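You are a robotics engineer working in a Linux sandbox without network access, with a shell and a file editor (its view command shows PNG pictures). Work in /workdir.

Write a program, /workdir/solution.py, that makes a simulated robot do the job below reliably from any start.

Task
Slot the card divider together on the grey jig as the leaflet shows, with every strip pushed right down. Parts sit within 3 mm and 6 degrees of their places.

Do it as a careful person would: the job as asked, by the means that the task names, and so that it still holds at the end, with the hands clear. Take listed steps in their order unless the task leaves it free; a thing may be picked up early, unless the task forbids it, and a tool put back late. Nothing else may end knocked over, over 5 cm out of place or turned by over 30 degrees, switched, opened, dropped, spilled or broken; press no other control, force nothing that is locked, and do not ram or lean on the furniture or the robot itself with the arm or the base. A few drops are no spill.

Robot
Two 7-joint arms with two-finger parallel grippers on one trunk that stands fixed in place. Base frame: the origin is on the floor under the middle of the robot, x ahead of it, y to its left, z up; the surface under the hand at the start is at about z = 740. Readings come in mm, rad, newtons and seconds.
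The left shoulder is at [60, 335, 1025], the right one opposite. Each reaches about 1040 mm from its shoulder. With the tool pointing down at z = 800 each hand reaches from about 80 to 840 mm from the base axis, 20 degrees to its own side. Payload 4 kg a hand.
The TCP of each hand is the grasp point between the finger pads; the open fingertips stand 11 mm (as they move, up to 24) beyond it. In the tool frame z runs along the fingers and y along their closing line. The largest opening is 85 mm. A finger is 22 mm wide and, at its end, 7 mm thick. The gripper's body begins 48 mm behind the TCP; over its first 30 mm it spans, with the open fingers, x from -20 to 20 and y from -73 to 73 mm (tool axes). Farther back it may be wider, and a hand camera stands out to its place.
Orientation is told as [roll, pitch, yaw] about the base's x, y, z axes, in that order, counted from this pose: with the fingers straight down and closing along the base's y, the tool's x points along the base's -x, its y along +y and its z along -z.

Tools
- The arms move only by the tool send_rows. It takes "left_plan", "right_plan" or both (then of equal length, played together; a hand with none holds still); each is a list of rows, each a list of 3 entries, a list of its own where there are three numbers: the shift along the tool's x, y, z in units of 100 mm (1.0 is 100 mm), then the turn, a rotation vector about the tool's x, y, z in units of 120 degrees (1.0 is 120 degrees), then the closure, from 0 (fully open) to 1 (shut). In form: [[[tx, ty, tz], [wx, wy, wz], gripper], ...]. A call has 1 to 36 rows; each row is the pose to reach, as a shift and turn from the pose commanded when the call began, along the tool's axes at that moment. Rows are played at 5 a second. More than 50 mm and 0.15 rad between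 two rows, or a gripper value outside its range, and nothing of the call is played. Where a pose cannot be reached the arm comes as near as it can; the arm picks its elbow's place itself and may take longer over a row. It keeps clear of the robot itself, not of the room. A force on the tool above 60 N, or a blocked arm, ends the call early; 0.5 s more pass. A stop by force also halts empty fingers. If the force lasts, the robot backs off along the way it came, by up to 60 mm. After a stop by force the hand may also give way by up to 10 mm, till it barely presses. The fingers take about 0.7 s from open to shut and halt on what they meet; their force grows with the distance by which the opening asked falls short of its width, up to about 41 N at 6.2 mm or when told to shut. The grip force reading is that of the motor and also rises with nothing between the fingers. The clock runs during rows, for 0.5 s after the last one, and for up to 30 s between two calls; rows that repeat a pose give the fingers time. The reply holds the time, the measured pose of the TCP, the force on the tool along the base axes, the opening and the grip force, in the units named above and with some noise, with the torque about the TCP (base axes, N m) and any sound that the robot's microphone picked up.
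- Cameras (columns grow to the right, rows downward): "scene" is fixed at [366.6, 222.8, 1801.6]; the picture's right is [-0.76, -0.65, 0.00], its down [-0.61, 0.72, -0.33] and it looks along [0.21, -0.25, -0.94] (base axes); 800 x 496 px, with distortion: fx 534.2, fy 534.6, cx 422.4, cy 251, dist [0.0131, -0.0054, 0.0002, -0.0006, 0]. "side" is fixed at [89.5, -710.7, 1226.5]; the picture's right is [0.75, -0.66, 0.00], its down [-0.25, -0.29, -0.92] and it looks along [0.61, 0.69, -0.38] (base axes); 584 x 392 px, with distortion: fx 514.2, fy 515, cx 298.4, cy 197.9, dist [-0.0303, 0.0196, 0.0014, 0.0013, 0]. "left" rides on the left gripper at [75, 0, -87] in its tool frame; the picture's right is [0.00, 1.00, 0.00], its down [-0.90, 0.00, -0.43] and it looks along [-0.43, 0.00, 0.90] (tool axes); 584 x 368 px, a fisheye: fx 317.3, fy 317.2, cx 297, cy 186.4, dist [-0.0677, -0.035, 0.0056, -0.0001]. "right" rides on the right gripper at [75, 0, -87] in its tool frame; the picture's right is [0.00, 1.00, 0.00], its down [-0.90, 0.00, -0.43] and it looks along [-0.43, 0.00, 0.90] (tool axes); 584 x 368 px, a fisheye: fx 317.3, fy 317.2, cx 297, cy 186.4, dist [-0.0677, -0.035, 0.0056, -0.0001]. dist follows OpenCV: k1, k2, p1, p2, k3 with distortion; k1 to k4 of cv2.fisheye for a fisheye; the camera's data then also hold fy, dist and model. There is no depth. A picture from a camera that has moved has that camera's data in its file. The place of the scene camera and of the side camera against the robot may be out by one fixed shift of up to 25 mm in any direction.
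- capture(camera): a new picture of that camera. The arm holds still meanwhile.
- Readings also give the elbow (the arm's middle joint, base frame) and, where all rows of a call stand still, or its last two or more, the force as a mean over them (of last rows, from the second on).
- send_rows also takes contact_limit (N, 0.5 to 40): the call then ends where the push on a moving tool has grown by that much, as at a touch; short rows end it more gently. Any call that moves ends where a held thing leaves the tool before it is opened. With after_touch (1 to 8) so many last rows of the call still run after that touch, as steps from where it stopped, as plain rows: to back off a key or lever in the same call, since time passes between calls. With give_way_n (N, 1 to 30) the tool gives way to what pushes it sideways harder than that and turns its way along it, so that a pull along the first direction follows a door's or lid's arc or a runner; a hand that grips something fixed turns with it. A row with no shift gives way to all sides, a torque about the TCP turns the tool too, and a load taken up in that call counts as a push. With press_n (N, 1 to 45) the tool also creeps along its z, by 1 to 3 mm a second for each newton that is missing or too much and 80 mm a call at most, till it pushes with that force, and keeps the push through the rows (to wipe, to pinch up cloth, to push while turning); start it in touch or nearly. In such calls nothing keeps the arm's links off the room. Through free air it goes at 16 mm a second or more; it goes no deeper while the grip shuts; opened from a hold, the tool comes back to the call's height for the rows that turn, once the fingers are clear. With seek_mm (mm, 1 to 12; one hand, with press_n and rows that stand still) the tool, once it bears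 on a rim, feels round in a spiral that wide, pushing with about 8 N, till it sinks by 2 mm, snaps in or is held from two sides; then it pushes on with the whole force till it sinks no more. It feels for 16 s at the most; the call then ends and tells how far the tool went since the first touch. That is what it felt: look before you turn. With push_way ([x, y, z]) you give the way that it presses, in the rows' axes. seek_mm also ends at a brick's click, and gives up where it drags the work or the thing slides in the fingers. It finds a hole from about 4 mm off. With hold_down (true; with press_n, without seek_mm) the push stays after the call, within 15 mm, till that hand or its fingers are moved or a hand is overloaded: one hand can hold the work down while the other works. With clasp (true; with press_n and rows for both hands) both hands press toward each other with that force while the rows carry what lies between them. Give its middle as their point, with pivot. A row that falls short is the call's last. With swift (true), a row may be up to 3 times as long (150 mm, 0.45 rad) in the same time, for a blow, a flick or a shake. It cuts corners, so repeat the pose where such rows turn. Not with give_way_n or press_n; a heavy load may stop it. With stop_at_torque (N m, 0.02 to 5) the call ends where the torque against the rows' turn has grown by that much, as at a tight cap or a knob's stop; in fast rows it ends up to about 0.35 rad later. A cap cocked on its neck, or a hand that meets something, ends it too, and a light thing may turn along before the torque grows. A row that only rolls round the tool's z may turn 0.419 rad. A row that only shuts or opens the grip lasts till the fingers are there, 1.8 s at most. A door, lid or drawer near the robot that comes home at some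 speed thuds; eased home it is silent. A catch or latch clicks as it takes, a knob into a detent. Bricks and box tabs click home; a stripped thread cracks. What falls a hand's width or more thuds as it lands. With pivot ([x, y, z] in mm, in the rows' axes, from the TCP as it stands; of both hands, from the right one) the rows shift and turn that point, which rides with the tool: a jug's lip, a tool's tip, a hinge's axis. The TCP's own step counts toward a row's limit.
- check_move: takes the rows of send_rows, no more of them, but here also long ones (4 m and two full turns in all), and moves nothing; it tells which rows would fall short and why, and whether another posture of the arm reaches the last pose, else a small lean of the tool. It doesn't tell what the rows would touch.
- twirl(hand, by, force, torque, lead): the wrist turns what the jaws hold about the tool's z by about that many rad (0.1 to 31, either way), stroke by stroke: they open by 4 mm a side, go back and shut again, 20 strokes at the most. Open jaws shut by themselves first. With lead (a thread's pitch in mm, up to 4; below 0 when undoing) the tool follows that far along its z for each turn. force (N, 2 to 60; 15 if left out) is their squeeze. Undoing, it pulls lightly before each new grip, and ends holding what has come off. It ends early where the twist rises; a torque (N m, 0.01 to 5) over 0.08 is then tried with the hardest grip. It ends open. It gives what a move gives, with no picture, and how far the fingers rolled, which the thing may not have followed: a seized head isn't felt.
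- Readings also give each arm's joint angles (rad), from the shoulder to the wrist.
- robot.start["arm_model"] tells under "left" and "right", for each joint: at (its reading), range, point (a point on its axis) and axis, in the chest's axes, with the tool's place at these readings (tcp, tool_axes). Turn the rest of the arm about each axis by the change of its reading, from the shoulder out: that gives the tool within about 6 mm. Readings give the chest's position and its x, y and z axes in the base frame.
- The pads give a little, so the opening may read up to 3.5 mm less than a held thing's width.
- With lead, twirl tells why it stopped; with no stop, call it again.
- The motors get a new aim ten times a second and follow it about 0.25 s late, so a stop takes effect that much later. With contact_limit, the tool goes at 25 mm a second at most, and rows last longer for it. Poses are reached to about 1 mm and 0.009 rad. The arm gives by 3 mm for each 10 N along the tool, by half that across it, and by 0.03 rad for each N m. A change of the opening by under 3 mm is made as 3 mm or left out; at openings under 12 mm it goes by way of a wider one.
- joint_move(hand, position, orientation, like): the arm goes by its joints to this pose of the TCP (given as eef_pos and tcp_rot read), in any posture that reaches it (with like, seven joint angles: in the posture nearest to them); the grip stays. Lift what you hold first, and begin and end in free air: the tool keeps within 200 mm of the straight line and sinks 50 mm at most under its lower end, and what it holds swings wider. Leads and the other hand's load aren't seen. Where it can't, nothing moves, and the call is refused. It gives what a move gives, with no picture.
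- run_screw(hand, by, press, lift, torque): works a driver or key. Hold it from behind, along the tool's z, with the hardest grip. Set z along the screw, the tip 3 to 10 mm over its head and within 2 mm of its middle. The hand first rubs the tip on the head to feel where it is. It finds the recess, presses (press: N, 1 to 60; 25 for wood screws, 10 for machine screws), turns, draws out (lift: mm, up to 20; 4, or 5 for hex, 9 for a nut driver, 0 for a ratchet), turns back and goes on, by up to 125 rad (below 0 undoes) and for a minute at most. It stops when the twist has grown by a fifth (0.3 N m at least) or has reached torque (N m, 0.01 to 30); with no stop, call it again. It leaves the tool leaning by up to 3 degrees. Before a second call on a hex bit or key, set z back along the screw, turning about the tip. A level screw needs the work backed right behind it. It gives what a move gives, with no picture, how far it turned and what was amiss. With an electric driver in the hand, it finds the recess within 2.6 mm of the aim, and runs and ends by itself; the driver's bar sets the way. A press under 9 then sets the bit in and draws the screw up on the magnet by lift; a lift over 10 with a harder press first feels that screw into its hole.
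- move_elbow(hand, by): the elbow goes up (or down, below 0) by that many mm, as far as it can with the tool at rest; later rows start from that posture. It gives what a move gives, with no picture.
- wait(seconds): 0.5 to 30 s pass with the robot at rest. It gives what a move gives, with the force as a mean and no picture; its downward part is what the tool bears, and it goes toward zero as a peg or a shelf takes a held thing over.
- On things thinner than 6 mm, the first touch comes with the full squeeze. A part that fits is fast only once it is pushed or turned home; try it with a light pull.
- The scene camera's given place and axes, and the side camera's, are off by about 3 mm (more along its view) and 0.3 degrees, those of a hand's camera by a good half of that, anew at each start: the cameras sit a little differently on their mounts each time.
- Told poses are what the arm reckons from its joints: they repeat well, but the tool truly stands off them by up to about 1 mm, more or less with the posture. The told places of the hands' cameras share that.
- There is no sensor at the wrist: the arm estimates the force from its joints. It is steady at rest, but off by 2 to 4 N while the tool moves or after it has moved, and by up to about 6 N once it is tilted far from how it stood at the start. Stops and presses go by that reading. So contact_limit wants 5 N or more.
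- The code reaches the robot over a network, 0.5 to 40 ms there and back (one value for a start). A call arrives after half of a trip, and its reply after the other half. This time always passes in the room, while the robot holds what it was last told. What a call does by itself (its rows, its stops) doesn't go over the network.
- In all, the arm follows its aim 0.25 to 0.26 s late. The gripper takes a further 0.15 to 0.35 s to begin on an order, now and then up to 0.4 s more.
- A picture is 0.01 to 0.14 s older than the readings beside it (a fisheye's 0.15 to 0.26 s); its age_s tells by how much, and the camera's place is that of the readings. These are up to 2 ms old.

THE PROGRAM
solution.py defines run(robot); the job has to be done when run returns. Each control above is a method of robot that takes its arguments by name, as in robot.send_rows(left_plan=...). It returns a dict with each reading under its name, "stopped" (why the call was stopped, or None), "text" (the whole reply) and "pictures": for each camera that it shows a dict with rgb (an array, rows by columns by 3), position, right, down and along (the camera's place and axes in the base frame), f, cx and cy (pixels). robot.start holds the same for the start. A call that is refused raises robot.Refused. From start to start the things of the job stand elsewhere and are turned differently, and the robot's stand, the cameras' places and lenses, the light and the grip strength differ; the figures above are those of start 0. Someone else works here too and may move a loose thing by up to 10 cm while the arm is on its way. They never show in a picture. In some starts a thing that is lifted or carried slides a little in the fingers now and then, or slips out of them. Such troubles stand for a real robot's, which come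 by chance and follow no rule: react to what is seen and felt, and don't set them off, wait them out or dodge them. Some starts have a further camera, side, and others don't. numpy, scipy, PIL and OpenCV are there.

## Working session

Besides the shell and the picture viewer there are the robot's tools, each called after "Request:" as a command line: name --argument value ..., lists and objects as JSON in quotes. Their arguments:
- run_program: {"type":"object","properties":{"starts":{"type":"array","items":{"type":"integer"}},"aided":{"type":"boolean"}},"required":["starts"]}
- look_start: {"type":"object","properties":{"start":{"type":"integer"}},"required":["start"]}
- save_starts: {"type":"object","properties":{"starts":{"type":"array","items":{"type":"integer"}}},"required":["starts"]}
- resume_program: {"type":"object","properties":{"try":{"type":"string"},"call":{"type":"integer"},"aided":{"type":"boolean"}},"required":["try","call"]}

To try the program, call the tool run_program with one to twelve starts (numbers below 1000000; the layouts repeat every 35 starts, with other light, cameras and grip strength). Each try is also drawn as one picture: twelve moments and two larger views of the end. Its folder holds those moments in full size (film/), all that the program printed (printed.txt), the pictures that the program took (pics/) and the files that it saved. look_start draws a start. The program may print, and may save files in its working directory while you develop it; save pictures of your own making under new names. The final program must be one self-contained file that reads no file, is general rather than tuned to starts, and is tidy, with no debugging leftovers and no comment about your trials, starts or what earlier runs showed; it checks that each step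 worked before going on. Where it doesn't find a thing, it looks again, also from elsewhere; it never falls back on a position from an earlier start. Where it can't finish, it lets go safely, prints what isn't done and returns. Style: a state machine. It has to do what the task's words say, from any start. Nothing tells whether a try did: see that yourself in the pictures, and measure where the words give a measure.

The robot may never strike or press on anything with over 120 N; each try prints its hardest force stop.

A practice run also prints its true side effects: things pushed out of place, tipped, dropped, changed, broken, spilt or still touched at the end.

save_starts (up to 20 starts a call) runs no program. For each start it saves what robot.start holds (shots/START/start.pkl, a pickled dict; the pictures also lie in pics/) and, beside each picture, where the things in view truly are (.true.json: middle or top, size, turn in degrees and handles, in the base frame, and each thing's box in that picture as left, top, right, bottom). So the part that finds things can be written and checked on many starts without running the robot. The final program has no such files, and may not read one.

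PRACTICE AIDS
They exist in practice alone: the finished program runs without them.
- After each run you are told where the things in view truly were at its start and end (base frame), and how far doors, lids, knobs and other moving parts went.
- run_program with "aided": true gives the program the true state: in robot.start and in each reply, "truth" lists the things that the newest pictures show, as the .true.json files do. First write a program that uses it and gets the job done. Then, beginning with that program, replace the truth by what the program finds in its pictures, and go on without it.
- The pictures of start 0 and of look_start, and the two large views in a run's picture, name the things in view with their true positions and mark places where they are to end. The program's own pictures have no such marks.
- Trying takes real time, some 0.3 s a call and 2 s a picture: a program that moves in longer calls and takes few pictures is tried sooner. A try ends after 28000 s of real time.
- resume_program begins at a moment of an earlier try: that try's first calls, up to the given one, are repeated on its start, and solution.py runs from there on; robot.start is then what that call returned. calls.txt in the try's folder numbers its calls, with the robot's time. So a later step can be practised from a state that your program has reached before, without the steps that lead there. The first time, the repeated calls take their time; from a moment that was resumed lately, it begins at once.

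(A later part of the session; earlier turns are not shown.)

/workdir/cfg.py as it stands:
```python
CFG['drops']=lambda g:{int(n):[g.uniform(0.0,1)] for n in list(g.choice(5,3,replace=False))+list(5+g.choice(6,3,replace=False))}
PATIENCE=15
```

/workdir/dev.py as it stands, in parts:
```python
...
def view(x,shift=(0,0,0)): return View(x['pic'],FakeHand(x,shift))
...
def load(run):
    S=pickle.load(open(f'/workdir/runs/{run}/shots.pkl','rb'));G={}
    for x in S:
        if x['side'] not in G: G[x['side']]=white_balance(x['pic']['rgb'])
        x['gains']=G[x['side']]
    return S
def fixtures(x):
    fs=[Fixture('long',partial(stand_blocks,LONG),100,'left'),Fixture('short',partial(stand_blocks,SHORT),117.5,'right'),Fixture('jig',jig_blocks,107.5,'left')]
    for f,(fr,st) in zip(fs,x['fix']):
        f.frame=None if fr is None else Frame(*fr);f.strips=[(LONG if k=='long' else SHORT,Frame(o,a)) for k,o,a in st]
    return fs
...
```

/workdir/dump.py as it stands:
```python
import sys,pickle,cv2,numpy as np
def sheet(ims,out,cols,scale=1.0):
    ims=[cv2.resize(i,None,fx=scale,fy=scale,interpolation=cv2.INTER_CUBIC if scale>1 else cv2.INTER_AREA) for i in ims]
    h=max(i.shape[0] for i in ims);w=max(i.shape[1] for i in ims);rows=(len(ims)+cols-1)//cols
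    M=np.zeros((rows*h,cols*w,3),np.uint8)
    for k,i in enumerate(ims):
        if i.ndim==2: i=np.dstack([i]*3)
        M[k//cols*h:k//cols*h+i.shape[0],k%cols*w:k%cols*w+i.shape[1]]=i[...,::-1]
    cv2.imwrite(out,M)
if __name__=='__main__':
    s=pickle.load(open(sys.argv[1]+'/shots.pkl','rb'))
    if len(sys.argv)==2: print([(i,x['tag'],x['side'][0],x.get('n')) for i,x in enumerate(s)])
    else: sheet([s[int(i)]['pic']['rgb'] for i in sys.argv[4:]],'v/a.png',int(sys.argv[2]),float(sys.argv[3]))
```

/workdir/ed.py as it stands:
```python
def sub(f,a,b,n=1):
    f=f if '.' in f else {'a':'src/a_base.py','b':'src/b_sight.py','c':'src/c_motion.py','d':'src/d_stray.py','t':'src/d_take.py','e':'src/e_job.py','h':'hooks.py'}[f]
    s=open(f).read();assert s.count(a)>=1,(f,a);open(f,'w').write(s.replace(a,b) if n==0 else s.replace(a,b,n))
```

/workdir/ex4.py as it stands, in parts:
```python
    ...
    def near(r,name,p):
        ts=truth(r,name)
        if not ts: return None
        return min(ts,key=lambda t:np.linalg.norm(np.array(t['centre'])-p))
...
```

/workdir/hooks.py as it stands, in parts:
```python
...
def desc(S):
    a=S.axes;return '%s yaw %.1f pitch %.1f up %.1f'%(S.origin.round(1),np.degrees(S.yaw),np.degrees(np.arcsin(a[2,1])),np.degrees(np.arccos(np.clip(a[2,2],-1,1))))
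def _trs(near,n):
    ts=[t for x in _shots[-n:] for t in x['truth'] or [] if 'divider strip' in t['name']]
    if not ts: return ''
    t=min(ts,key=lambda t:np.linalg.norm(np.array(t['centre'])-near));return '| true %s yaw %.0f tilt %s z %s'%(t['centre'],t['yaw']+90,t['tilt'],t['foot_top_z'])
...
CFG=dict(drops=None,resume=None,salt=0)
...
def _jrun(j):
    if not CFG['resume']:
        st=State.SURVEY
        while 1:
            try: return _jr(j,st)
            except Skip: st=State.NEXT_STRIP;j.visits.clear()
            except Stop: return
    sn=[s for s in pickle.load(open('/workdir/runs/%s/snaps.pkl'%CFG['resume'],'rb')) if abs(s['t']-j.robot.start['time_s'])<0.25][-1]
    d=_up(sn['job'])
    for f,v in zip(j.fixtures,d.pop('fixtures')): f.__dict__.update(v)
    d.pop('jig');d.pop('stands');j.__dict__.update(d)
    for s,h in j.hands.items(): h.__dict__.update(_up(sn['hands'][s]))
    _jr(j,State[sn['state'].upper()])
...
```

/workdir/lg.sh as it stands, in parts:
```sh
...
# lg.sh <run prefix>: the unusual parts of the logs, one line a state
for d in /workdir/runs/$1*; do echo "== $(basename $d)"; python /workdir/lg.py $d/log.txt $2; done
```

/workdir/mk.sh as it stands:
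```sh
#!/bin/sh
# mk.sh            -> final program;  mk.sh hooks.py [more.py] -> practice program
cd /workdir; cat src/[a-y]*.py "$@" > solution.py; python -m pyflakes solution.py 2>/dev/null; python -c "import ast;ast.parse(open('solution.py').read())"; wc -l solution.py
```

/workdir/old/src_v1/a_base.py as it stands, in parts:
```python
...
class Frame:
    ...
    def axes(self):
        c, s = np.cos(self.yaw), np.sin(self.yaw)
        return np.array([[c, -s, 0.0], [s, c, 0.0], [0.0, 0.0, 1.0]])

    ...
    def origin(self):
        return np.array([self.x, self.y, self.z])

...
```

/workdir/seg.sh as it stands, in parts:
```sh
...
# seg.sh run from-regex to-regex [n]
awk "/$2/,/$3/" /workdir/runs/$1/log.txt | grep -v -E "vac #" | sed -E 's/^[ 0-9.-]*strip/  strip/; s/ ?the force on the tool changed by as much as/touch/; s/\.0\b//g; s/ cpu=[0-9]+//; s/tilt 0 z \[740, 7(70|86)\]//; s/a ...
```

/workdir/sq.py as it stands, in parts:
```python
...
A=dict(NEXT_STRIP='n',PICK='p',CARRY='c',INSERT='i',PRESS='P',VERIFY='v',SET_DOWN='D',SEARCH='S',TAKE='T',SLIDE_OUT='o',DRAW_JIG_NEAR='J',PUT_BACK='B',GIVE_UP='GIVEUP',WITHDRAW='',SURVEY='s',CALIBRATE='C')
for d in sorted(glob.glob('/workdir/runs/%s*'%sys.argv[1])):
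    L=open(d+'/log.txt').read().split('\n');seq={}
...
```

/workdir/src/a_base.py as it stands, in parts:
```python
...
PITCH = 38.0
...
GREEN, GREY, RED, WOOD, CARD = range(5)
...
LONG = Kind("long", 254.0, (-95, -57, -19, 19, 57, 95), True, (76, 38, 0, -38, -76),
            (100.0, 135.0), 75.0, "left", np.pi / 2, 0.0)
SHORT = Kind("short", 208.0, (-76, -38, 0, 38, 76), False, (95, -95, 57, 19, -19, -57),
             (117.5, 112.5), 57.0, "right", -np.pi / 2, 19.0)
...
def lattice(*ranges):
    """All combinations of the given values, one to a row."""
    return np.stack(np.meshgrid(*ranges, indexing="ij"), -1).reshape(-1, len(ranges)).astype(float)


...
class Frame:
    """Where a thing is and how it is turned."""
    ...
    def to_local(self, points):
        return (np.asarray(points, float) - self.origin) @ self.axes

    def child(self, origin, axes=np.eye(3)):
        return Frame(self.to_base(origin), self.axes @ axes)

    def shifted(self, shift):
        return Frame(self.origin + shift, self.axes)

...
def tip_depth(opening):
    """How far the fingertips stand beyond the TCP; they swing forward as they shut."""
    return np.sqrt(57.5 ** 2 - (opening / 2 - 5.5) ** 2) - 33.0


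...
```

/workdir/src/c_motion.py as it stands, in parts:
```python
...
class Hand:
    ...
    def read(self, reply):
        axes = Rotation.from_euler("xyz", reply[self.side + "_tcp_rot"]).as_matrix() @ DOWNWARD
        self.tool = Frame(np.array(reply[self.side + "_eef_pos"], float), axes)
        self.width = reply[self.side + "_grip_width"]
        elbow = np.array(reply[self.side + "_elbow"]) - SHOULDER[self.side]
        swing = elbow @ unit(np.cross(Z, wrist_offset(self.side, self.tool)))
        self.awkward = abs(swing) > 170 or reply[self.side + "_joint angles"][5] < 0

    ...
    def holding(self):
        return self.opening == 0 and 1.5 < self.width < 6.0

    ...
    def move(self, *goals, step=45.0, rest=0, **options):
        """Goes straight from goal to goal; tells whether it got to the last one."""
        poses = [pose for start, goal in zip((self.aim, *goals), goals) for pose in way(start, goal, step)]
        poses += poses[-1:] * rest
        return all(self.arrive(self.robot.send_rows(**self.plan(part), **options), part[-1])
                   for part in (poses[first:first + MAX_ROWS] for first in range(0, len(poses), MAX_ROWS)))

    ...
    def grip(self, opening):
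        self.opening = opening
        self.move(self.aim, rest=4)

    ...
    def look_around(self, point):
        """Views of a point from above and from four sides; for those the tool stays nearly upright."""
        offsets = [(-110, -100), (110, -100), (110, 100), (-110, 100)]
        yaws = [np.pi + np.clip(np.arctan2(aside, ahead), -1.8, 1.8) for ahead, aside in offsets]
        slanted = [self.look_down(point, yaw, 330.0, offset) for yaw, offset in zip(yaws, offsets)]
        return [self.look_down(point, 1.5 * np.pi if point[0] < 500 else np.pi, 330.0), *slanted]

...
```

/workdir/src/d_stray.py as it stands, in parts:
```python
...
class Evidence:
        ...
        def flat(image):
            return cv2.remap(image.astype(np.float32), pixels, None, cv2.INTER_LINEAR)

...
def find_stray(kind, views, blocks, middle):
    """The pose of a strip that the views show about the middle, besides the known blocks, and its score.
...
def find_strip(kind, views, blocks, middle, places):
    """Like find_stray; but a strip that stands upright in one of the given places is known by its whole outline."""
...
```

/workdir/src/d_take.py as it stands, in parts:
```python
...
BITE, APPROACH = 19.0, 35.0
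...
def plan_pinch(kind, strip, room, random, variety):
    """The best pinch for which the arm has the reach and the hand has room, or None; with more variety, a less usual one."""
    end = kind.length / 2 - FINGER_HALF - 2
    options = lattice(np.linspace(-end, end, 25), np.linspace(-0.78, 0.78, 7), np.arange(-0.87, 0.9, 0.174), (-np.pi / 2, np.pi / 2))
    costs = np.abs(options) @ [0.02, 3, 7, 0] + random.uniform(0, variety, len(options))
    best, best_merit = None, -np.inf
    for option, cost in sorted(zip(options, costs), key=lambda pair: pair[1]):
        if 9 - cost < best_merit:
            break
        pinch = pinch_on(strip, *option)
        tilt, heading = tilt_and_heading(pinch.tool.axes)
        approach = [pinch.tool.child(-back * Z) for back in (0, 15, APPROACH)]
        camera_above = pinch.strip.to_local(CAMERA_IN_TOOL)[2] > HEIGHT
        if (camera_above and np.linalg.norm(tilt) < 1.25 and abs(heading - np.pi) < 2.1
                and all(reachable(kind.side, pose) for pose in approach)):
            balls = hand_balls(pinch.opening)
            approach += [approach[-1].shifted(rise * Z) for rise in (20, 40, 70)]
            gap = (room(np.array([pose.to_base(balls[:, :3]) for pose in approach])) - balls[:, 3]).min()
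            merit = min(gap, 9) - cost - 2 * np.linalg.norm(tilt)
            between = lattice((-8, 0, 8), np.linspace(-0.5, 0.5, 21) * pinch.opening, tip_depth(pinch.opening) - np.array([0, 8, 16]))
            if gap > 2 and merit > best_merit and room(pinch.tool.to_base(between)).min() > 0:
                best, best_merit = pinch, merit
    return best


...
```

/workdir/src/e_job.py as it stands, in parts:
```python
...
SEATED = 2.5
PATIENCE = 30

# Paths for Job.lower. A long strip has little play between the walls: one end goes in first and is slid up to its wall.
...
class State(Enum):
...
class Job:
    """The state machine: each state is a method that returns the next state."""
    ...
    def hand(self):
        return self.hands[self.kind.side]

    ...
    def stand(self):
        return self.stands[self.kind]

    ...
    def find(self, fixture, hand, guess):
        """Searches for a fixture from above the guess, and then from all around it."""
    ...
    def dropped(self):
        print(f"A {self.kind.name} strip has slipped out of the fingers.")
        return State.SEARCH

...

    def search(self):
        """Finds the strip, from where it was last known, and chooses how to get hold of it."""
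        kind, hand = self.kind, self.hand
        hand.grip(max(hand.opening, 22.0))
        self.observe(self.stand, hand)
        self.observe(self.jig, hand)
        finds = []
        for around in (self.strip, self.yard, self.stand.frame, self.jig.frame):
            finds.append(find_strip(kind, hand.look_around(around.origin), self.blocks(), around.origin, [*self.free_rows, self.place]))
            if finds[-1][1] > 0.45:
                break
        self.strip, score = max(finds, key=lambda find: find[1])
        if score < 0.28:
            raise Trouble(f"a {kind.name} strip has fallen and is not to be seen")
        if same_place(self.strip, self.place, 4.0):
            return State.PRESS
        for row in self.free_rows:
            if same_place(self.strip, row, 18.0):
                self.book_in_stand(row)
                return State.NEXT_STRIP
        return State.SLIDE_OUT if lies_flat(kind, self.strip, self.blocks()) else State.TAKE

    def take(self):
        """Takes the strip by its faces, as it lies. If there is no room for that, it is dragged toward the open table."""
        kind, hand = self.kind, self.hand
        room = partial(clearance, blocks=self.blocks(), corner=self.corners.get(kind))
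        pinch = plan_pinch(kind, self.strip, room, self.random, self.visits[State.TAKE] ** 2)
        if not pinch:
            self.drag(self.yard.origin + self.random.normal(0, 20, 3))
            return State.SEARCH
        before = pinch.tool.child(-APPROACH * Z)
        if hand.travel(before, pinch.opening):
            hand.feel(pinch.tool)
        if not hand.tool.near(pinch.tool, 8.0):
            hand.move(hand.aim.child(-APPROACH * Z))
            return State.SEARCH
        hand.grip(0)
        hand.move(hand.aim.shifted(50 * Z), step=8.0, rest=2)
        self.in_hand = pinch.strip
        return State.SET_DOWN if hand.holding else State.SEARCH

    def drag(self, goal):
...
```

View /workdir/v/a.png

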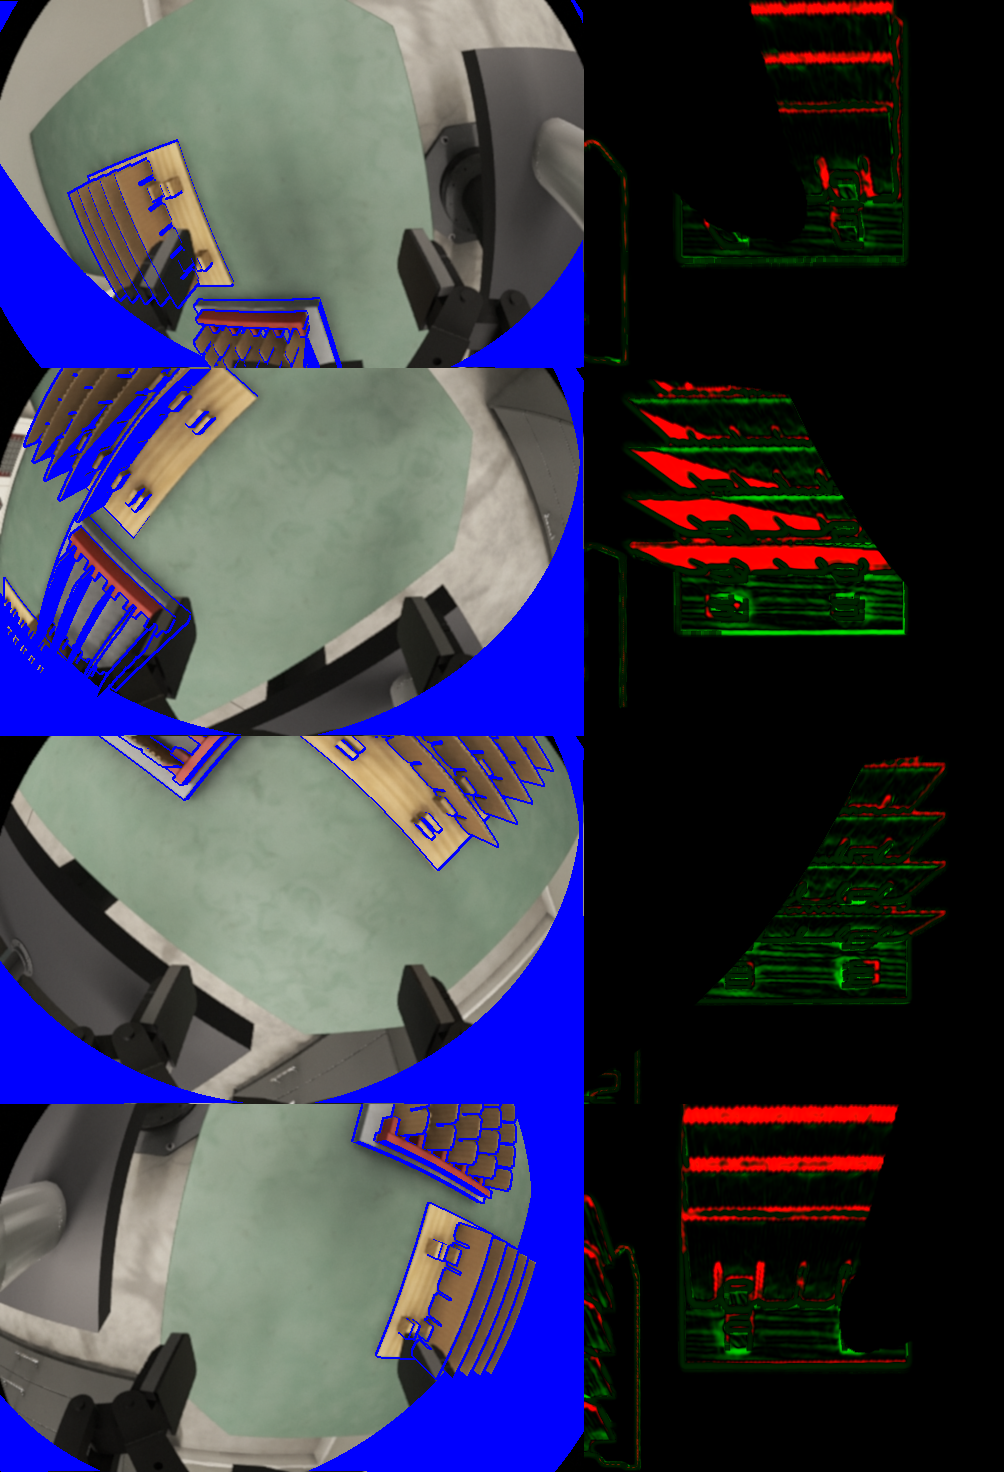

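```bash
cd /workdir && nproc && free -g | head -2 && ls -la runs/0{36,37,40,44}*/shots.pkl 2>/dev/null | awk '{print $5,$9}' | head -30; cat > mkbench.py <<'E'
# mkbench.py <prefixes>: cuts the five-view searches out of shots.pkl into bench/*.pkl
from dev import *
import re,os
os.makedirs('bench',exist_ok=True)
for d in sorted(sum([glob.glob('runs/%s*'%p) for p in sys.argv[1:]],[])):
    if not os.path.exists(d+'/shots.pkl'): continue
    run=d[5:];S=load(run)
    for m in re.finditer(r'strip #(\d+)-(\d+) (\S+)(?:.*? mid \[(.*?)\])?',open(d+'/log.txt').read()):
        xs=S[int(m[1]):int(m[1])+5]
        for x in xs: x['pic']=dict(x['pic']);x['pic']['rgb']=cv2.imencode('.png',x['pic']['rgb'])[1]
        pickle.dump(xs,open('bench/%s_%03d.pkl'%(run.replace('start',''),int(m[1])),'wb'))
E
python mkbench.py 036 037 040 044; ls bench | wc -l; du -sh bench
```

```text
2
               total        used        free      shared  buff/cache   available
Mem:               3           0           3           0           0           3
31097278 runs/037_start408/shots.pkl
3888573 runs/037_start410/shots.pkl
98480309 runs/044_start419/shots.pkl
117911509 runs/044_start420/shots.pkl
83583976 runs/044_start421/shots.pkl
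192411954 runs/044_start422/shots.pkl
97819814 runs/044_start423/shots.pkl
146422670 runs/044_start424/shots.pkl
62842311 runs/044_start425/shots.pkl
99763841 runs/044_start426/shots.pkl
99
147M	bench
```

```bash
cd /workdir && cat > bench.py <<'E'
# bench.py tag [name filters]: stray finder on bench/*.pkl -> bench_<tag>.pkl
import os;os.environ['OMP_NUM_THREADS']=os.environ['OPENBLAS_NUM_THREADS']='1'
from dev import *
cv2.setNumThreads(1)
if os.environ.get('PATCH'): exec(open(os.environ['PATCH']).read())
def case(f):
    xs=pickle.load(open(f,'rb'))
    for x in xs: x['pic']['rgb']=cv2.imdecode(x['pic']['rgb'],1)
    fs=fixtures(xs[0]);blocks=[b for q in fs for b in q.blocks()];kind=LONG if xs[0]['n']<5 else SHORT
    known=np.array([(q.frame@p).origin for q in fs for k,p in q.strips]).reshape(-1,3);ts={tuple(t['centre']):t for x in xs for t in x['truth'] or [] if kind.name+' divider strip' in t['name']}
    st=[t for c,t in ts.items() if not len(known) or np.linalg.norm(known-c,axis=1).min()>12];vs=[view(x) for x in xs]
    mid=vs[0].position.copy();mid[2]=740;st.sort(key=lambda t:np.linalg.norm((t['centre']-mid)[:2]))
    return xs,kind,vs,blocks,mid,st
def one(f):
    xs,kind,vs,blocks,mid,st=case(f);S,sc=find_stray(kind,vs,blocks,mid)
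    off=np.abs((st[0]['centre']-mid)[:2]).max() if st else 999
    err=min([np.linalg.norm(S.origin-t['centre']) for t in st]+[999])
    return os.path.basename(f)[:-4],float(sc),float(err),float(off),S.origin,S.axes
def show(R):
    good=sorted(r[1] for r in R if r[2]<6);print('good',len(good),np.array(good[:14]))
    print('bad ',' '.join('%s:%.2f(e%.0f o%.0f)'%r[:4] for r in sorted(R,key=lambda r:-r[1]) if r[2]>=6))
    print('weak',' '.join('%s:%.2f'%r[:2] for r in sorted(R,key=lambda r:r[1]) if r[2]<6 and r[1]<.5))
if __name__=='__main__':
    import multiprocessing as mp
    F=[f for f in sorted(glob.glob('bench/*.pkl')) if len(sys.argv)<3 or any(a in f for a in sys.argv[2:])]
    with mp.Pool(2) as p: R=p.map(one,F,1)
    pickle.dump(R,open('bench_%s.pkl'%sys.argv[1],'wb'));show(R)
E
time python bench.py base
```

```text
good 61 [0.34 0.38 0.4  0.41 0.41 0.42 0.44 0.44 0.45 0.47 0.47 0.48 0.49 0.52]
bad  044_423_055:97.45(e353 o204) 044_422_228:1.26(e37 o199) 044_420_034:0.84(e35 o199) 044_424_040:0.75(e49 o133) 044_426_044:0.69(e35 o208) 044_419_119:0.26(e55 o182) 044_422_191:0.23(e443 o493) 044_422_143:0.23(e449 o510) 044_422_095:0.22(e449 o492) 044_422_179:0.21(e447 o480) 044_419_107:0.21(e353 o407) 044_422_201:0.19(e421 o486) 044_422_155:0.19(e443 o459) 044_422_167:0.17(e388 o387) 044_425_079:0.16(e993 o400) 044_422_206:0.14(e137 o195) 044_425_084:0.12(e999 o746) 037_408_036:0.05(e594 o441) 044_422_148:0.02(e676 o517) 044_422_088:0.02(e669 o515) 044_422_131:0.02(e650 o502) 044_422_112:0.02(e676 o516) 044_422_160:0.02(e671 o517) 044_422_076:0.02(e668 o516) 044_422_100:0.02(e680 o517) 044_422_184:0.02(e672 o517) 044_422_083:0.02(e646 o512) 044_422_196:0.02(e675 o516) 044_422_136:0.02(e680 o516) 044_422_124:0.02(e682 o517) 044_424_176:0.02(e320 o203) 044_422_107:0.02(e648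 o516) 044_422_119:0.02(e653 o515) 044_422_172:0.02(e674 o517) 044_419_102:0.02(e592 o437) 044_425_074:0.01(e999 o369) 037_408_026:0.01(e397 o311) 044_425_069:0.00(e959 o235)
weak 037_408_031:0.34 044_422_071:0.38 044_419_072:0.40 037_408_021:0.41 044_420_128:0.41 044_426_070:0.42 044_421_115:0.44 044_419_112:0.44 044_419_097:0.45 044_422_263:0.47 044_419_082:0.47 044_425_034:0.48 044_421_085:0.49/workdir/src/d_stray.py:47: RuntimeWarning: divide by zero encountered in divide
  rays /= -rays[..., 2:]
/workdir/src/d_stray.py:47: RuntimeWarning: invalid value encountered in divide
  rays /= -rays[..., 2:]
/workdir/src/d_stray.py:57: RuntimeWarning: invalid value encountered in multiply
  along = along[..., 0] + 1j * along[..., 1]

real	4m8.130s
user	7m59.525s
sys	0m3.317s
```

```bash
cd /workdir && cat > mkbench.py <<'E'
# mkbench.py <prefixes>: cuts the five-view searches out of shots.pkl into bench/*.pkl
from dev import *
import re,os
os.makedirs('bench',exist_ok=True)
for d in sorted(sum([glob.glob('runs/%s*'%p) for p in sys.argv[1:]],[])):
    if not os.path.exists(d+'/shots.pkl'): continue
    run=d[5:];S=load(run);sn=[s for s in pickle.load(open(d+'/snaps.pkl','rb')) if s['state']=='search']
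    for s,part in zip(sn,re.split(r'SEARCH n=',open(d+'/log.txt').read())[1:]):
      strip=[v for k,v in s['job'][1] if k[1]=='strip'][0][1]
      for k,m in enumerate(re.finditer(r'strip #(\d+)-(\d+) (\S+)(?:.*? mid \[(.*?)\])?',part)):
        xs=S[int(m[1]):int(m[1])+5];fs=fixtures(xs[0]);i=int(xs[0]['n']>4)
        xs[0]['mid']=np.array([*map(float,m[4].split())]) if m[4] else [strip,fs[i].frame.origin+[-fs[i].half-150,30-60*i,0],fs[i].frame.origin,fs[2].frame.origin][k]
        for x in xs: x['pic']=dict(x['pic']);x['pic']['rgb']=cv2.imencode('.png',x['pic']['rgb'])[1]
        pickle.dump(xs,open('bench/%s_%03d.pkl'%(run.replace('start',''),int(m[1])),'wb'))
E
python mkbench.py 037 044; sed -i "s/mid=vs\[0\].position.copy();mid\[2\]=740/mid=xs[0]['mid'].copy();mid[2]=740/" bench.py
python - <<'E'
from ed import sub
sub('h',"desc(r[0]),_trs(r[0].origin,len(v))))","desc(r[0]),_trs(r[0].origin,len(v)),'mid',a[1].round(0)))")
sub('d','''        rays /= -rays[..., 2:]''','''        rays /= np.maximum(-rays[..., 2:], 100)''')
E
time python bench.py base
```

```text
good 69 [0.35 0.38 0.4  0.41 0.42 0.43 0.43 0.44 0.44 0.45 0.47 0.47 0.48 0.49]
bad  044_424_040:0.75(e49 o31) 044_422_112:0.60(e458 o417) 044_422_148:0.56(e435 o418) 044_422_184:0.54(e450 o418) 044_422_136:0.53(e450 o418) 044_422_160:0.51(e437 o418) 044_422_124:0.50(e430 o418) 044_422_196:0.49(e450 o418) 044_422_172:0.49(e441 o418) 044_422_088:0.49(e440 o417) 044_422_100:0.47(e435 o418) 044_422_076:0.44(e436 o418) 044_422_107:0.34(e415 o417) 037_408_036:0.27(e621 o341) 044_422_191:0.23(e443 o394) 044_422_143:0.23(e450 o412) 044_422_179:0.21(e442 o381) 044_422_095:0.21(e449 o393) 044_419_107:0.20(e353 o309) 044_422_155:0.20(e443 o360) 044_422_201:0.19(e421 o388) 044_422_083:0.18(e397 o413) 044_422_119:0.18(e398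 o415) 044_425_079:0.17(e992 o454) 044_425_069:0.16(e995 o163) 044_419_102:0.16(e322 o339) 044_425_084:0.13(e999 o645) 044_425_074:0.13(e959 o269) 044_422_167:0.12(e380 o287) 044_422_131:0.10(e400 o403)
weak 037_408_031:0.35 044_422_071:0.38 044_419_072:0.40 037_408_021:0.41 044_420_128:0.42 044_426_070:0.43 037_408_026:0.43 044_421_115:0.44 044_419_112:0.44 044_419_097:0.45 044_422_263:0.47 044_419_082:0.47 044_419_119:0.48 044_421_085:0.49 044_425_034:0.49 044_422_206:0.50
real	4m2.632s
user	7m48.172s
sys	0m4.176s
```

```bash
cd /workdir && cp src/d_stray.py old/d_stray_8a.py && python - <<'E'
from ed import sub
sub('d','''        expected = flat((steps > 0) | (ndimage.morphological_gradient(distance, 2) > 8))
        free, tan = cv2.erode(flat(view.free), np.ones((5, 5))), flat(view.tan)
        colour = cv2.GaussianBlur(np.log(flat(view.rgb) + 12), (0, 0), 0.8)
        slopes = ((1j * (np.gradient(colour, axis=0) + 1j * np.gradient(colour, axis=1))) ** 2).mean(-1)
        edges = slopes / (np.abs(slopes) + 0.035 ** 2)
        rough = cv2.GaussianBlur(np.abs(edges) ** 2, (0, 0), 1.5)
        strange = cv2.erode(flat(~np.isin(material, (WOOD, CARD))), np.ones((5, 5)))
        missing = cv2.GaussianBlur(expected, (0, 0), 1.0) * np.clip(1 - 3 * rough, 0, 1)
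''','''        expected = flat((steps > 0) | (ndimage.laplace(distance) > 8))
        free, tan = cv2.erode(flat(view.free), np.ones((5, 5))), flat(view.tan)
        edges, rough = find_edges(flat(view.rgb))
        strange = cv2.erode(flat(~np.isin(material, (WOOD, CARD))), np.ones((5, 5)))
        missing = cv2.GaussianBlur(expected, (0, 0), 1.0) * np.clip(1 - 3 * np.maximum(rough, flat(find_edges(view.rgb)[1])), 0, 1)
''')
sub('d','''class Evidence:''','''def find_edges(rgb):
    """A picture's edges, up to 1 strong and with twice their direction as the phase; and how rough it is around each pixel."""
    colour = cv2.GaussianBlur(np.log(rgb + 12), (0, 0), 0.8)
    slopes = ((1j * (np.gradient(colour, axis=0) + 1j * np.gradient(colour, axis=1))) ** 2).mean(-1)
    edges = slopes / (np.abs(slopes) + 0.035 ** 2)
    return edges, cv2.GaussianBlur(np.abs(edges) ** 2, (0, 0), 1.5)


class Evidence:''')
sub('d','''    edges: the unexplained edges, with twice their direction as the phase.''','''    edges: the edges that the known things do not explain.''')
E
time python bench.py p1; cat > bcmp.py <<'E'
import pickle,sys
A,B=[{r[0]:r for r in pickle.load(open('bench_%s.pkl'%t,'rb'))} for t in sys.argv[1:3]]
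print(' '.join('%s %.2f>%.2f%s'%(k[4:],A[k][1],B[k][1],'' if B[k][2]<6 else '!') for k in sorted(B,key=lambda k:A[k][1]) if k in A and A[k][2]<6 and (A[k][1]<.56 or B[k][2]>=6 or B[k][1]<.45)))
E
python bcmp.py base p1
```

```text
good 69 [0.36 0.37 0.41 0.41 0.42 0.42 0.44 0.44 0.45 0.45 0.47 0.47 0.47 0.48]
bad  044_424_040:0.71(e49 o31) 044_422_191:0.23(e443 o394) 044_422_143:0.22(e448 o412) 044_422_095:0.21(e449 o393) 044_422_179:0.21(e434 o381) 044_419_107:0.21(e354 o309) 044_422_201:0.19(e420 o388) 044_422_155:0.19(e443 o360) 037_408_036:0.18(e495 o341) 044_425_079:0.16(e992 o454) 044_422_119:0.16(e411 o415) 044_425_084:0.16(e999 o645) 044_422_083:0.15(e396 o413) 044_422_107:0.14(e416 o417) 044_422_124:0.11(e394 o418) 044_422_131:0.11(e409 o403) 044_422_160:0.11(e396 o418) 044_422_167:0.11(e394 o287) 044_422_148:0.11(e396 o418) 044_422_196:0.11(e395 o418) 044_422_076:0.10(e399 o418) 044_422_088:0.10(e410 o417) 044_422_136:0.10(e388 o418) 044_422_112:0.10(e397 o417) 044_422_100:0.10(e396 o418) 044_422_184:0.10(e397 o418) 044_422_172:0.09(e398 o418) 044_419_102:0.09(e329 o339) 044_425_069:0.06(e953 o163) 044_425_074:0.06(e959 o269)
weak 037_408_031:0.36 044_422_071:0.37 044_419_072:0.41 037_408_021:0.41 044_420_128:0.42 037_408_026:0.42 044_421_115:0.44 044_426_070:0.44 044_419_112:0.45 044_419_097:0.45 044_422_263:0.47 044_419_082:0.47 044_422_206:0.47 044_421_085:0.48 044_419_119:0.48 044_425_034:0.48
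408_031 0.35>0.36 422_071 0.38>0.37 419_072 0.40>0.41 408_021 0.41>0.41 420_128 0.42>0.42 426_070 0.43>0.44 408_026 0.43>0.42 421_115 0.44>0.44 419_112 0.44>0.45 419_097 0.45>0.45 422_263 0.47>0.47 419_082 0.47>0.47 419_119 0.48>0.48 421_085 0.49>0.48 425_034 0.49>0.48 422_206 0.50>0.47 426_085 0.53>0.52 426_014 0.54>0.54 420_162 0.54>0.55 424_154 0.55>0.54
real	3m55.505s
user	7m37.734s
sys	0m4.419s
```

```bash
cd /workdir && awk '/CARRY n=0/,/SLIDE_OUT n=1/' runs/044_start424/log.txt | grep -v -E "vac #|763.0" | sed -E 's/^[ 0-9.-]*strip/  strip/; s/\.0\b//g; s/ cpu=[0-9]+//; s/ +/ /g; s/tilt 0 z \[740, 770\]//; s/array//g' | cut -c1-150 | head -70
```

```text
 [unw l]CARRY n=0 t=117
 FORCED DROP 0 0.27 [595.3 231.8 883.1]
SEARCH n=0 t=119
 locate #12 (674.4 316.6 740 | -1.75) 0.72 true [676, 316, 755] yaw -2 
 strip #14-18 0.81 [617.9 304.8 795.4] yaw 178.1 pitch -0.2 up 38 | true [619, 304, 795] yaw -2 tilt 37 z [766, 824]
TAKE n=0 t=146
 pinch (([ 7., 113., 36.]), 'op 28', 'tilt', ([-37., 0., 0.]), 'head 114')
SET_DOWN n=0 t=191
 lowered dz 19.7
 locate #19 (672.9 326.4 740 | -3.04) 0.67 true [673, 325, 755] yaw -3 
SET_DOWN n=0 t=213
 lowered dz 17.7
 locate #20 (671.3 326.1 740 | -2.61) 0.66 true [672, 325, 755] yaw -3 
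SET_DOWN n=0 t=238
 lowered dz 16.7
NEXT_STRIP n=0 t=258
 locate #22 (671.1 328.4 737.5 | -2.45) 0.59 true [672, 325, 755] yaw -3 
 slide -4 0.61 (595 327.6 781 | -2.45) true [591, 340, 805] yaw -2 tilt 0 z [770, 840]
PICK n=0 t=272
CARRY n=0 t=283
 hold #24 m 1.00 sink 0 tilt 0.3 (594.9 17.3 849.2 | 0.30) true [594, 30, 873] yaw 0 tilt 0 z [838, 908]
INSERT n=0 t=286
 lowered dz 10.3
 hold #25 m 1.00 sink -0.7 tilt -5.8 (596.2 20.6 806 | 0.32) true [595, 30, 831] yaw 0 tilt 7 z [781, 881]
SET_DOWN n=0 t=308
 lowered dz 0.2
NEXT_STRIP n=0 t=329
 locate #27 (671.3 329 738.8 | -2.23) 0.54 true [673, 325, 755] yaw -2 
 slide 8.3 0.09 (595.7 340.2 781 | -2.23) true [595, 344, 805] yaw -2 tilt 0 z [770, 840]
SEARCH n=0 t=336
 locate #28 (672.5 326.9 738.5 | -2.13) 0.59 true [673, 325, 755] yaw -2 
 strip #30-34 0.59 [594. 342.5 802.7] yaw -2.4 pitch -0.7 up 0.9 | true [595, 344, 805] yaw -2 tilt 0 z [770, 840]
TAKE n=0 t=364
 pinch (([ 0., 28., 40.]), 'op 17', 'tilt', ([-1., -1., 0.]), 'head 88')
SET_DOWN n=0 t=380
 lowered dz 18
 locate #35 (673.7 319.7 740 | -1.70) 0.63 true [674, 318, 755] yaw -2 
SET_DOWN n=0 t=400
 lowered dz 18.4
NEXT_STRIP n=0 t=423
 locate #37 (673.3 322.3 738 | -1.85) 0.56 true [674, 318, 755] yaw -2 
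 slide 0.3 0.19 (597.3 325.1 781 | -1.85) true [600, 356, 781] yaw -2 tilt 0 z [746, 816]
SEARCH n=0 t=430
 locate #38 (673.7 319.5 738.5 | -1.68) 0.57 true [674, 318, 755] yaw -2 
TAKE n=0 t=458
 pinch None
 drag [ -7. 147. -31.] [ 7. 38. 0.] push
SEARCH n=0 t=478
 locate #45 (674.5 320.6 740 | -1.68) 0.61 true [676, 320, 755] yaw -2 
 strip #47-51 0.60 [598.9 357.9 778.6] yaw 178.1 pitch -0.2 up 0.9 | true [601, 356, 781] yaw -2 tilt 0 z [746, 816]
TAKE n=0 t=506
 pinch (([-0., -9., 40.]), 'op 17', 'tilt', ([ 0., -1., 0.]), 'head 268')
SET_DOWN n=0 t=522
 lowered dz -3.5
NEXT_STRIP n=0 t=540
 locate #53 (672.9 324 738.5 | -1.65) 0.57 true [675, 320, 755] yaw -2 
 slide -5 0.54 (596.8 321.2 781 | -1.65) true [598, 322, 781] yaw -2 tilt 1 z [746, 816]
PICK n=0 t=549
CARRY n=0 t=556
 hold #55 m 1.00 sink 0.1 tilt -0 (594.4 16.3 846.3 | 0.07) true [594, 17, 846] yaw 0 tilt 0 z [811, 882]
INSERT n=0 t=560
 lowered dz 1.4
 hold #56 m 1.00 sink 0.3 tilt -0.1 (595.3 16.1 796.2 | 0.18) true [595, 17, 796] yaw 0 tilt 1 z [760, 833]
PRESS n=0 t=581
VERIFY n=0 t=589
NEXT_STRIP n=1 t=591
 locate #58 (670.9 323.9 738.5 | -1.60) 0.57 true [672, 320, 755] yaw -2 
 slide -15.8 0.04 (632.4 309.2 781 | -1.60) true [672, 325, 781] yaw -2 tilt 0 z [746, 816]
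SEARCH n=1 t=595
 locate #59 (671.5 321.6 740 | -1.60) 0.67 true [672, 320, 755] yaw -2 
```

```bash
cd /workdir && python dump.py runs/044_start424 2 0.9 14 19 21 22 27 35; python - <<'E'
import pickle
S=pickle.load(open('/workdir/runs/044_start424/shots.pkl','rb'))
for i in (18,19,20,22,28,35,38,58):
    print(i,S[i]['at'].round(0),S[i]['width'],[(t['centre'],t['tilt']) for t in S[i]['truth'] if 'long divider' in t['name']][:3])
E
```

```text
18 [565. 232. 960.] 85.2 [([619.0, 304.0, 795.0], 37), ([638.0, 317.0, 781.0], 2), ([676.0, 316.0, 781.0], 0)]
19 [ 645.  318. 1027.] 5.9 [([527.0, 318.0, 1033.0], 20), ([526.0, 321.0, 1068.0], 39), ([674.0, 330.0, 781.0], 0)]
20 [ 642.  328. 1030.] 5.9 [([529.0, 329.0, 1051.0], 28), ([524.0, 333.0, 1070.0], 39), ([673.0, 330.0, 781.0], 0)]
22 [547. 362. 934.] 85.2 [([591.0, 340.0, 805.0], 0), ([597.0, 362.0, 781.0], 0), ([672.0, 330.0, 781.0], 0)]
28 [641. 329. 934.] 84.9 [([595.0, 344.0, 805.0], 0), ([599.0, 366.0, 781.0], 0), ([673.0, 330.0, 781.0], 0)]
35 [ 643.  328. 1027.] 2.8 [([658.0, 327.0, 1047.0], 25), ([599.0, 356.0, 781.0], 0), ([675.0, 323.0, 781.0], 0)]
38 [642. 322. 933.] 85.2 [([641.0, 327.0, 776.0], 70), ([600.0, 356.0, 781.0], 0), ([675.0, 323.0, 781.0], 2)]
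58 [584. 357. 933.] 85.2 [([628.0, 354.0, 775.0], 37), ([595.0, 17.0, 795.0], 0), ([672.0, 325.0, 781.0], 0)]
```

View /workdir/v/a.png

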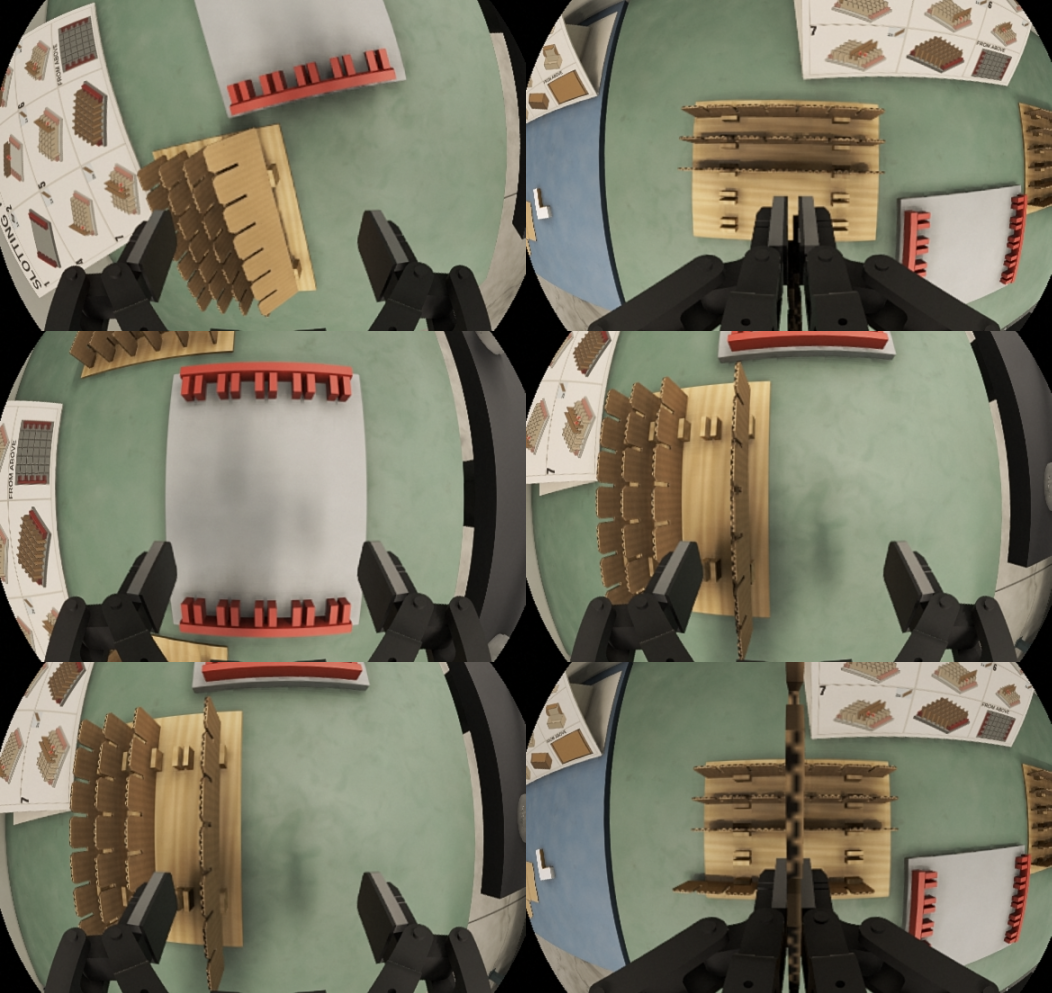

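```bash
cd /workdir && python - <<'E'
from ed import sub
sub('c','1.5 < self.width < 6.0','1.5 < self.width < 5.0')
sub('t','''lattice((-8, 0, 8), np.linspace(-0.5, 0.5, 21) * pinch.opening, tip_depth(pinch.opening) - np.array([0, 8, 16]))''',
 '''lattice(np.linspace(-13, 13, 5), np.linspace(-0.5, 0.5, 21) * pinch.opening, tip_depth(0) - np.arange(-2, 31, 8))''')
sub('e','''        if not hand.tool.near(pinch.tool, 8.0):
            hand.move(hand.aim.child(-APPROACH * Z))
            return State.SEARCH
        hand.grip(0)
        hand.move(hand.aim.shifted(50 * Z), step=8.0, rest=2)
        self.in_hand = pinch.strip
        return State.SET_DOWN if hand.holding else State.SEARCH
''','''        if hand.tool.near(pinch.tool, 8.0):
            hand.grip(0)
        if not hand.holding:
            hand.grip(pinch.opening)
            hand.move(hand.aim.child(-APPROACH * Z), step=10.0)
            return State.SEARCH
        hand.move(hand.aim.shifted(50 * Z), step=8.0, rest=2)
        self.in_hand = pinch.strip
        return State.SET_DOWN if hand.holding else self.dropped()
''')
sub('e','''    def search(self):''','''    def look_for_strip(self, around):
        """The strip's pose and its score, as seen about a frame. What shows far from there is looked at again from nearer."""
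        places = self.free_rows + [self.jig.frame @ place for kind, place in self.to_do if kind is self.kind]
        for _ in range(2):
            strip, score = find_strip(self.kind, self.hand.look_around(around.origin), self.blocks(), around.origin, places)
            if score < FAINT_SIGHT or np.linalg.norm((strip.origin - around.origin)[:2]) < 140:
                break
            around = strip
        return strip, score

    def search(self):''')
sub('e','''        for around in (self.strip, self.yard, self.stand.frame, self.jig.frame):
            finds.append(find_strip(kind, hand.look_around(around.origin), self.blocks(), around.origin, [*self.free_rows, self.place]))
            if finds[-1][1] > 0.45:
                break
        self.strip, score = max(finds, key=lambda find: find[1])
        if score < 0.28:''','''        for around in (self.strip, self.yard, self.stand.frame, self.jig.frame, self.jig.frame.shifted(-170 * X), self.jig.home):
            finds.append(self.look_for_strip(around))
            if finds[-1][1] > CLEAR_SIGHT:
                break
        self.strip, score = max(finds, key=lambda find: find[1])
        if score < FAINT_SIGHT:''')
sub('e','''PATIENCE = 30
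''','''FAINT_SIGHT, CLEAR_SIGHT = 0.26, 0.35
PATIENCE = 30
''')
E
grep -h -E "stop.* w [3-9]\.[0-9]" runs/04[04]*/log.txt | awk '{print $NF}' | sort | uniq -c | sort -k2 -n | tr '\n' ' '; python - <<'E'
import pickle,glob,numpy as np
for f in sorted(glob.glob('/workdir/runs/044*/shots.pkl')):
    S=pickle.load(open(f,'rb'));print(sorted({x['width'] for x in S if x['width']<9}))
E
cat > t25.py <<'E'
# pinch planner on all good bench poses
from bench import *
R={r[0]:r for r in pickle.load(open('bench_p1.pkl','rb'))};o=[]
for f in sorted(glob.glob('bench/*.pkl')):
    r=R[os.path.basename(f)[:-4]]
    if r[2]>6: continue
    xs=pickle.load(open(f,'rb'));fs=fixtures(xs[0]);blocks=[b for q in fs for b in q.blocks()];kind=LONG if xs[0]['n']<5 else SHORT;S=Frame(r[4],r[5])
    if S.origin[2]<750: continue
    p=plan_pinch(kind,S,partial(clearance,blocks=blocks),np.random.default_rng(0),1)
    o.append('%s z%.0f u%.0f %s'%(r[0][4:],S.origin[2]-740,np.degrees(np.arccos(S.axes[2,2])),'NONE' if p is None else '%.0f'%S.to_local(p.tool.origin)[1]))
print(' | '.join(o))
E
time python t25.py
```

```text
[0.0, 2.9, 3.2]
[0.0, 2.7, 3.2]
[0.0, 2.7, 3.1]
[0.0, 2.9, 3.1]
[0.0, 2.7, 3.3]
[0.0, 2.8, 3.1, 5.9]
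[0.0, 2.7, 3.2]
[0.0, 2.8, 3.2]
408_014 z56 u37 NONE | 408_021 z55 u7 114 | 408_026 z56 u8 104 | 408_031 z54 u7 -114 | 419_019 z26 u89 67 | 419_056 z54 u1 0 | 419_072 z52 u1 NONE | 419_082 z40 u1 0 | 419_097 z53 u4 NONE | 419_112 z52 u4 NONE | 419_119 z54 u3 -23 | 420_014 z73 u9 -0 | 420_034 z42 u5 -0 | 420_128 z54 u1 -93 | 420_153 z33 u93 -29 | 420_162 z40 u2 0 | 421_024 z69 u7 -0 | 421_039 z71 u8 0 | 421_054 z39 u0 -0 | 421_070 z49 u91 -23 | 421_085 z88 u1 -0 | 421_115 z53 u2 NONE | 422_019 z32 u2 0 | 422_039 z53 u1 -0 | 422_049 z41 u1 -0 | 422_060 z53 u1 -0 | 422_071 z76 u6 23 | 422_206 z75 u6 21 | 422_263 z41 u2 0 | 423_019 z59 u13 -0 | 423_055 z59 u13 0 | 423_086 z59 u16 -0 | 423_106 z33 u90 -0 | 423_121 z40 u1 0 | 423_130 z38 u2 -0 | 424_014 z56 u38 NONE | 424_030 z63 u1 -0 | 424_047 z38 u1 0 | 424_061 z36 u37 114 | 424_118 z38 u8 -0 | 424_134 z95 u37 1 | 424_154 z42 u2 -0 | 425_019 z73 u10 0 | 425_034 z39 u0 0 | 426_014 z38 u0 -0 | 426_029 z39 u1 0 | 426_044 z76 u22 0 | 426_070 z53 u0 NONE | 426_085 z38 u1 0 | 426_127 z31 u90 0
real	5m27.417s
user	5m26.060s
sys	0m0.160s
```

```bash
cd /workdir && python - <<'E'
from ed import sub
sub('t','''    options = lattice(np.linspace(-end, end, 25), np.linspace''','''    alongs = np.unique(np.clip(PITCH / 4 * np.arange(-12, 13), -end, end))
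    options = lattice(alongs, np.linspace''')
E
cat > x12.py <<'E'
CFG['resume']='044_start424'
_v=Job.verify
def _ver(j): raise Stop
Job.verify=_ver
_jr0=Job.run
def _jr1(j):
    try: _jr0(j)
    except Stop: pass
Job.run=_jr1
E
./mk.sh hooks.py x12.py; grep -E " 11[6-9]\.| 12[01]\." runs/044_start424/calls.txt; grep -n "SEARCH n=0" runs/044_start424/log.txt | head -1;  grep -n "SEARCH n=7" runs/044_start419/log.txt | head -1; grep -E " 79[01]\." runs/044_start419/calls.txt
```

```text
1593 solution.py
44 116.1 s send_rows
45 116.1 s capture
46 116.9 s send_rows
47 118.7 s send_rows
48 120.6 s send_rows
49 121.3 s send_rows
21:SEARCH n=0 t=119 cpu=9
173:SEARCH n=7 t=791 cpu=81
377 790.7 s send_rows
```

Request:
resume_program --try "044_start424" --call 47 --aided true

```text
start 424: the program ran to its end; ended at 274 s after 59 calls; force stops 0; side effects: dv long1 is still touched; picture: runs/046_start424/film.png
truly, at the start (base frame, mm): divider jig middle [678.0, 16.0, 763.0], turned -90.0 degrees; long divider strip middle [607.0, 318.0, 781.0], turned -92.0 degrees; long divider strip middle [645.0, 317.0, 781.0], turned -92.0 degrees; long divider strip middle [683.0, 316.0, 781.0], turned -92.0 degrees; long divider strip middle [721.0, 314.0, 781.0], turned -92.0 degrees; long divider strip middle [759.0, 313.0, 781.0], turned -92.0 degrees; short divider strip middle [583.0, -275.0, 781.0], turned -90.0 degrees; short divider strip middle [621.0, -275.0, 781.0], turned -90.0 degrees; short divider strip middle [659.0, -275.0, 781.0], turned -90.0 degrees; short divider strip middle [697.0, -275.0, 781.0], turned -90.0 degrees; short divider strip middle [735.0, -275.0, 781.0], turned -90.0 degrees; short divider strip middle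 [773.0, -275.0, 781.0], turned -90.0 degrees; short strip stand middle [678.0, -275.0, 755.0], turned -90.0 degrees; long strip stand middle [683.0, 316.0, 755.0], turned -92.0 degrees; divider leaflet middle [912.0, 89.0, 873.0], turned -87.0 degrees
truly, at the end (base frame, mm): divider jig middle [520.0, 16.0, 763.0], turned -90.0 degrees; long divider strip middle [596.0, 16.0, 795.0], turned -90.0 degrees; long divider strip middle [600.0, 324.0, 781.0], turned -98.0 degrees; long divider strip middle [638.0, 319.0, 781.0], turned -98.0 degrees; long divider strip middle [675.0, 313.0, 781.0], turned -98.0 degrees; long divider strip middle [713.0, 308.0, 781.0], turned -98.0 degrees; short divider strip middle [583.0, -275.0, 781.0], turned -90.0 degrees; short divider strip middle [621.0, -275.0, 781.0], turned -90.0 degrees; short divider strip middle [659.0, -275.0, 781.0], turned -90.0 degrees; short divider strip middle [697.0, -275.0, 781.0], turned -90.0 degrees; short divider strip middle [735.0, -275.0, 781.0], turned -90.0 degrees; short divider strip middle [773.0, -275.0, 781.0], turned -90.0 degrees; divider leaflet middle [912.0, 89.0, 873.0], turned -87.0 degrees; short strip stand middle [678.0, -275.0, 755.0], turned -90.0 degrees; long strip stand middle [637.0, 319.0, 755.0], turned -98.0 degrees
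```

```bash
cd /workdir && cat > vl.sh <<'E'
#!/bin/sh
# vl.sh run [n]: condensed log
grep -v -E "vac #|763.0|755.0|^plan|^END" /workdir/runs/$1/log.txt | sed -E 's/^[ 0-9.-]*strip/  strip/; s/\.0\b//g; s/ cpu=[0-9]+//; s/ +/ /g; s/array//g; s/ mid \[.*//; s/the force on the tool changed by as much as/touch/' | cut -c1-150 | head -${2:-50}
E
chmod +x vl.sh; ./vl.sh 046_start424
```

```text
SEARCH n=0 t=119
 strip #2-6 0.78 [618.2 304.3 794.9] yaw -1.9 pitch 0.4 up 38.7 | true [619, 304, 795] yaw -2 tilt 37 z [766, 824]
TAKE n=0 t=146
 pinch None
 drag [ 20. -16. 41.] [-197. 42. 0.] push
SEARCH n=0 t=192
 strip #9-13 0.65 [560.8 313.1 781. ] yaw -7.6 pitch 0 up 0 | true [562, 316, 781] yaw -8 tilt 0 z [746, 816]
NEXT_STRIP n=0 t=219
 slide -13.2 0.63 (560.1 316.9 781 | -7.86) true [562, 316, 781] yaw -8 tilt 0 z [746, 816]
PICK n=0 t=238
CARRY n=0 t=244
 hold #17 m 1.00 sink -0.3 tilt 0 (594.9 17.3 849.3 | 0.30) true [595, 16, 849] yaw 0 tilt 0 z [814, 884]
INSERT n=0 t=247
 lowered dz 0.3
 hold #18 m 1.00 sink -0.1 tilt 0 (595.3 17.1 795.1 | 0.18) true [596, 16, 795] yaw 0 tilt 0 z [760, 830]
PRESS n=0 t=266
VERIFY n=0 t=274
```

```bash
cd /workdir; rm -f runs/044*/shots.pkl; ./mk.sh hooks.py cfg.py; df -h /workdir | tail -1
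```

```text
1586 solution.py
/dev/vda        252G  3.1G   79G   4% /
```

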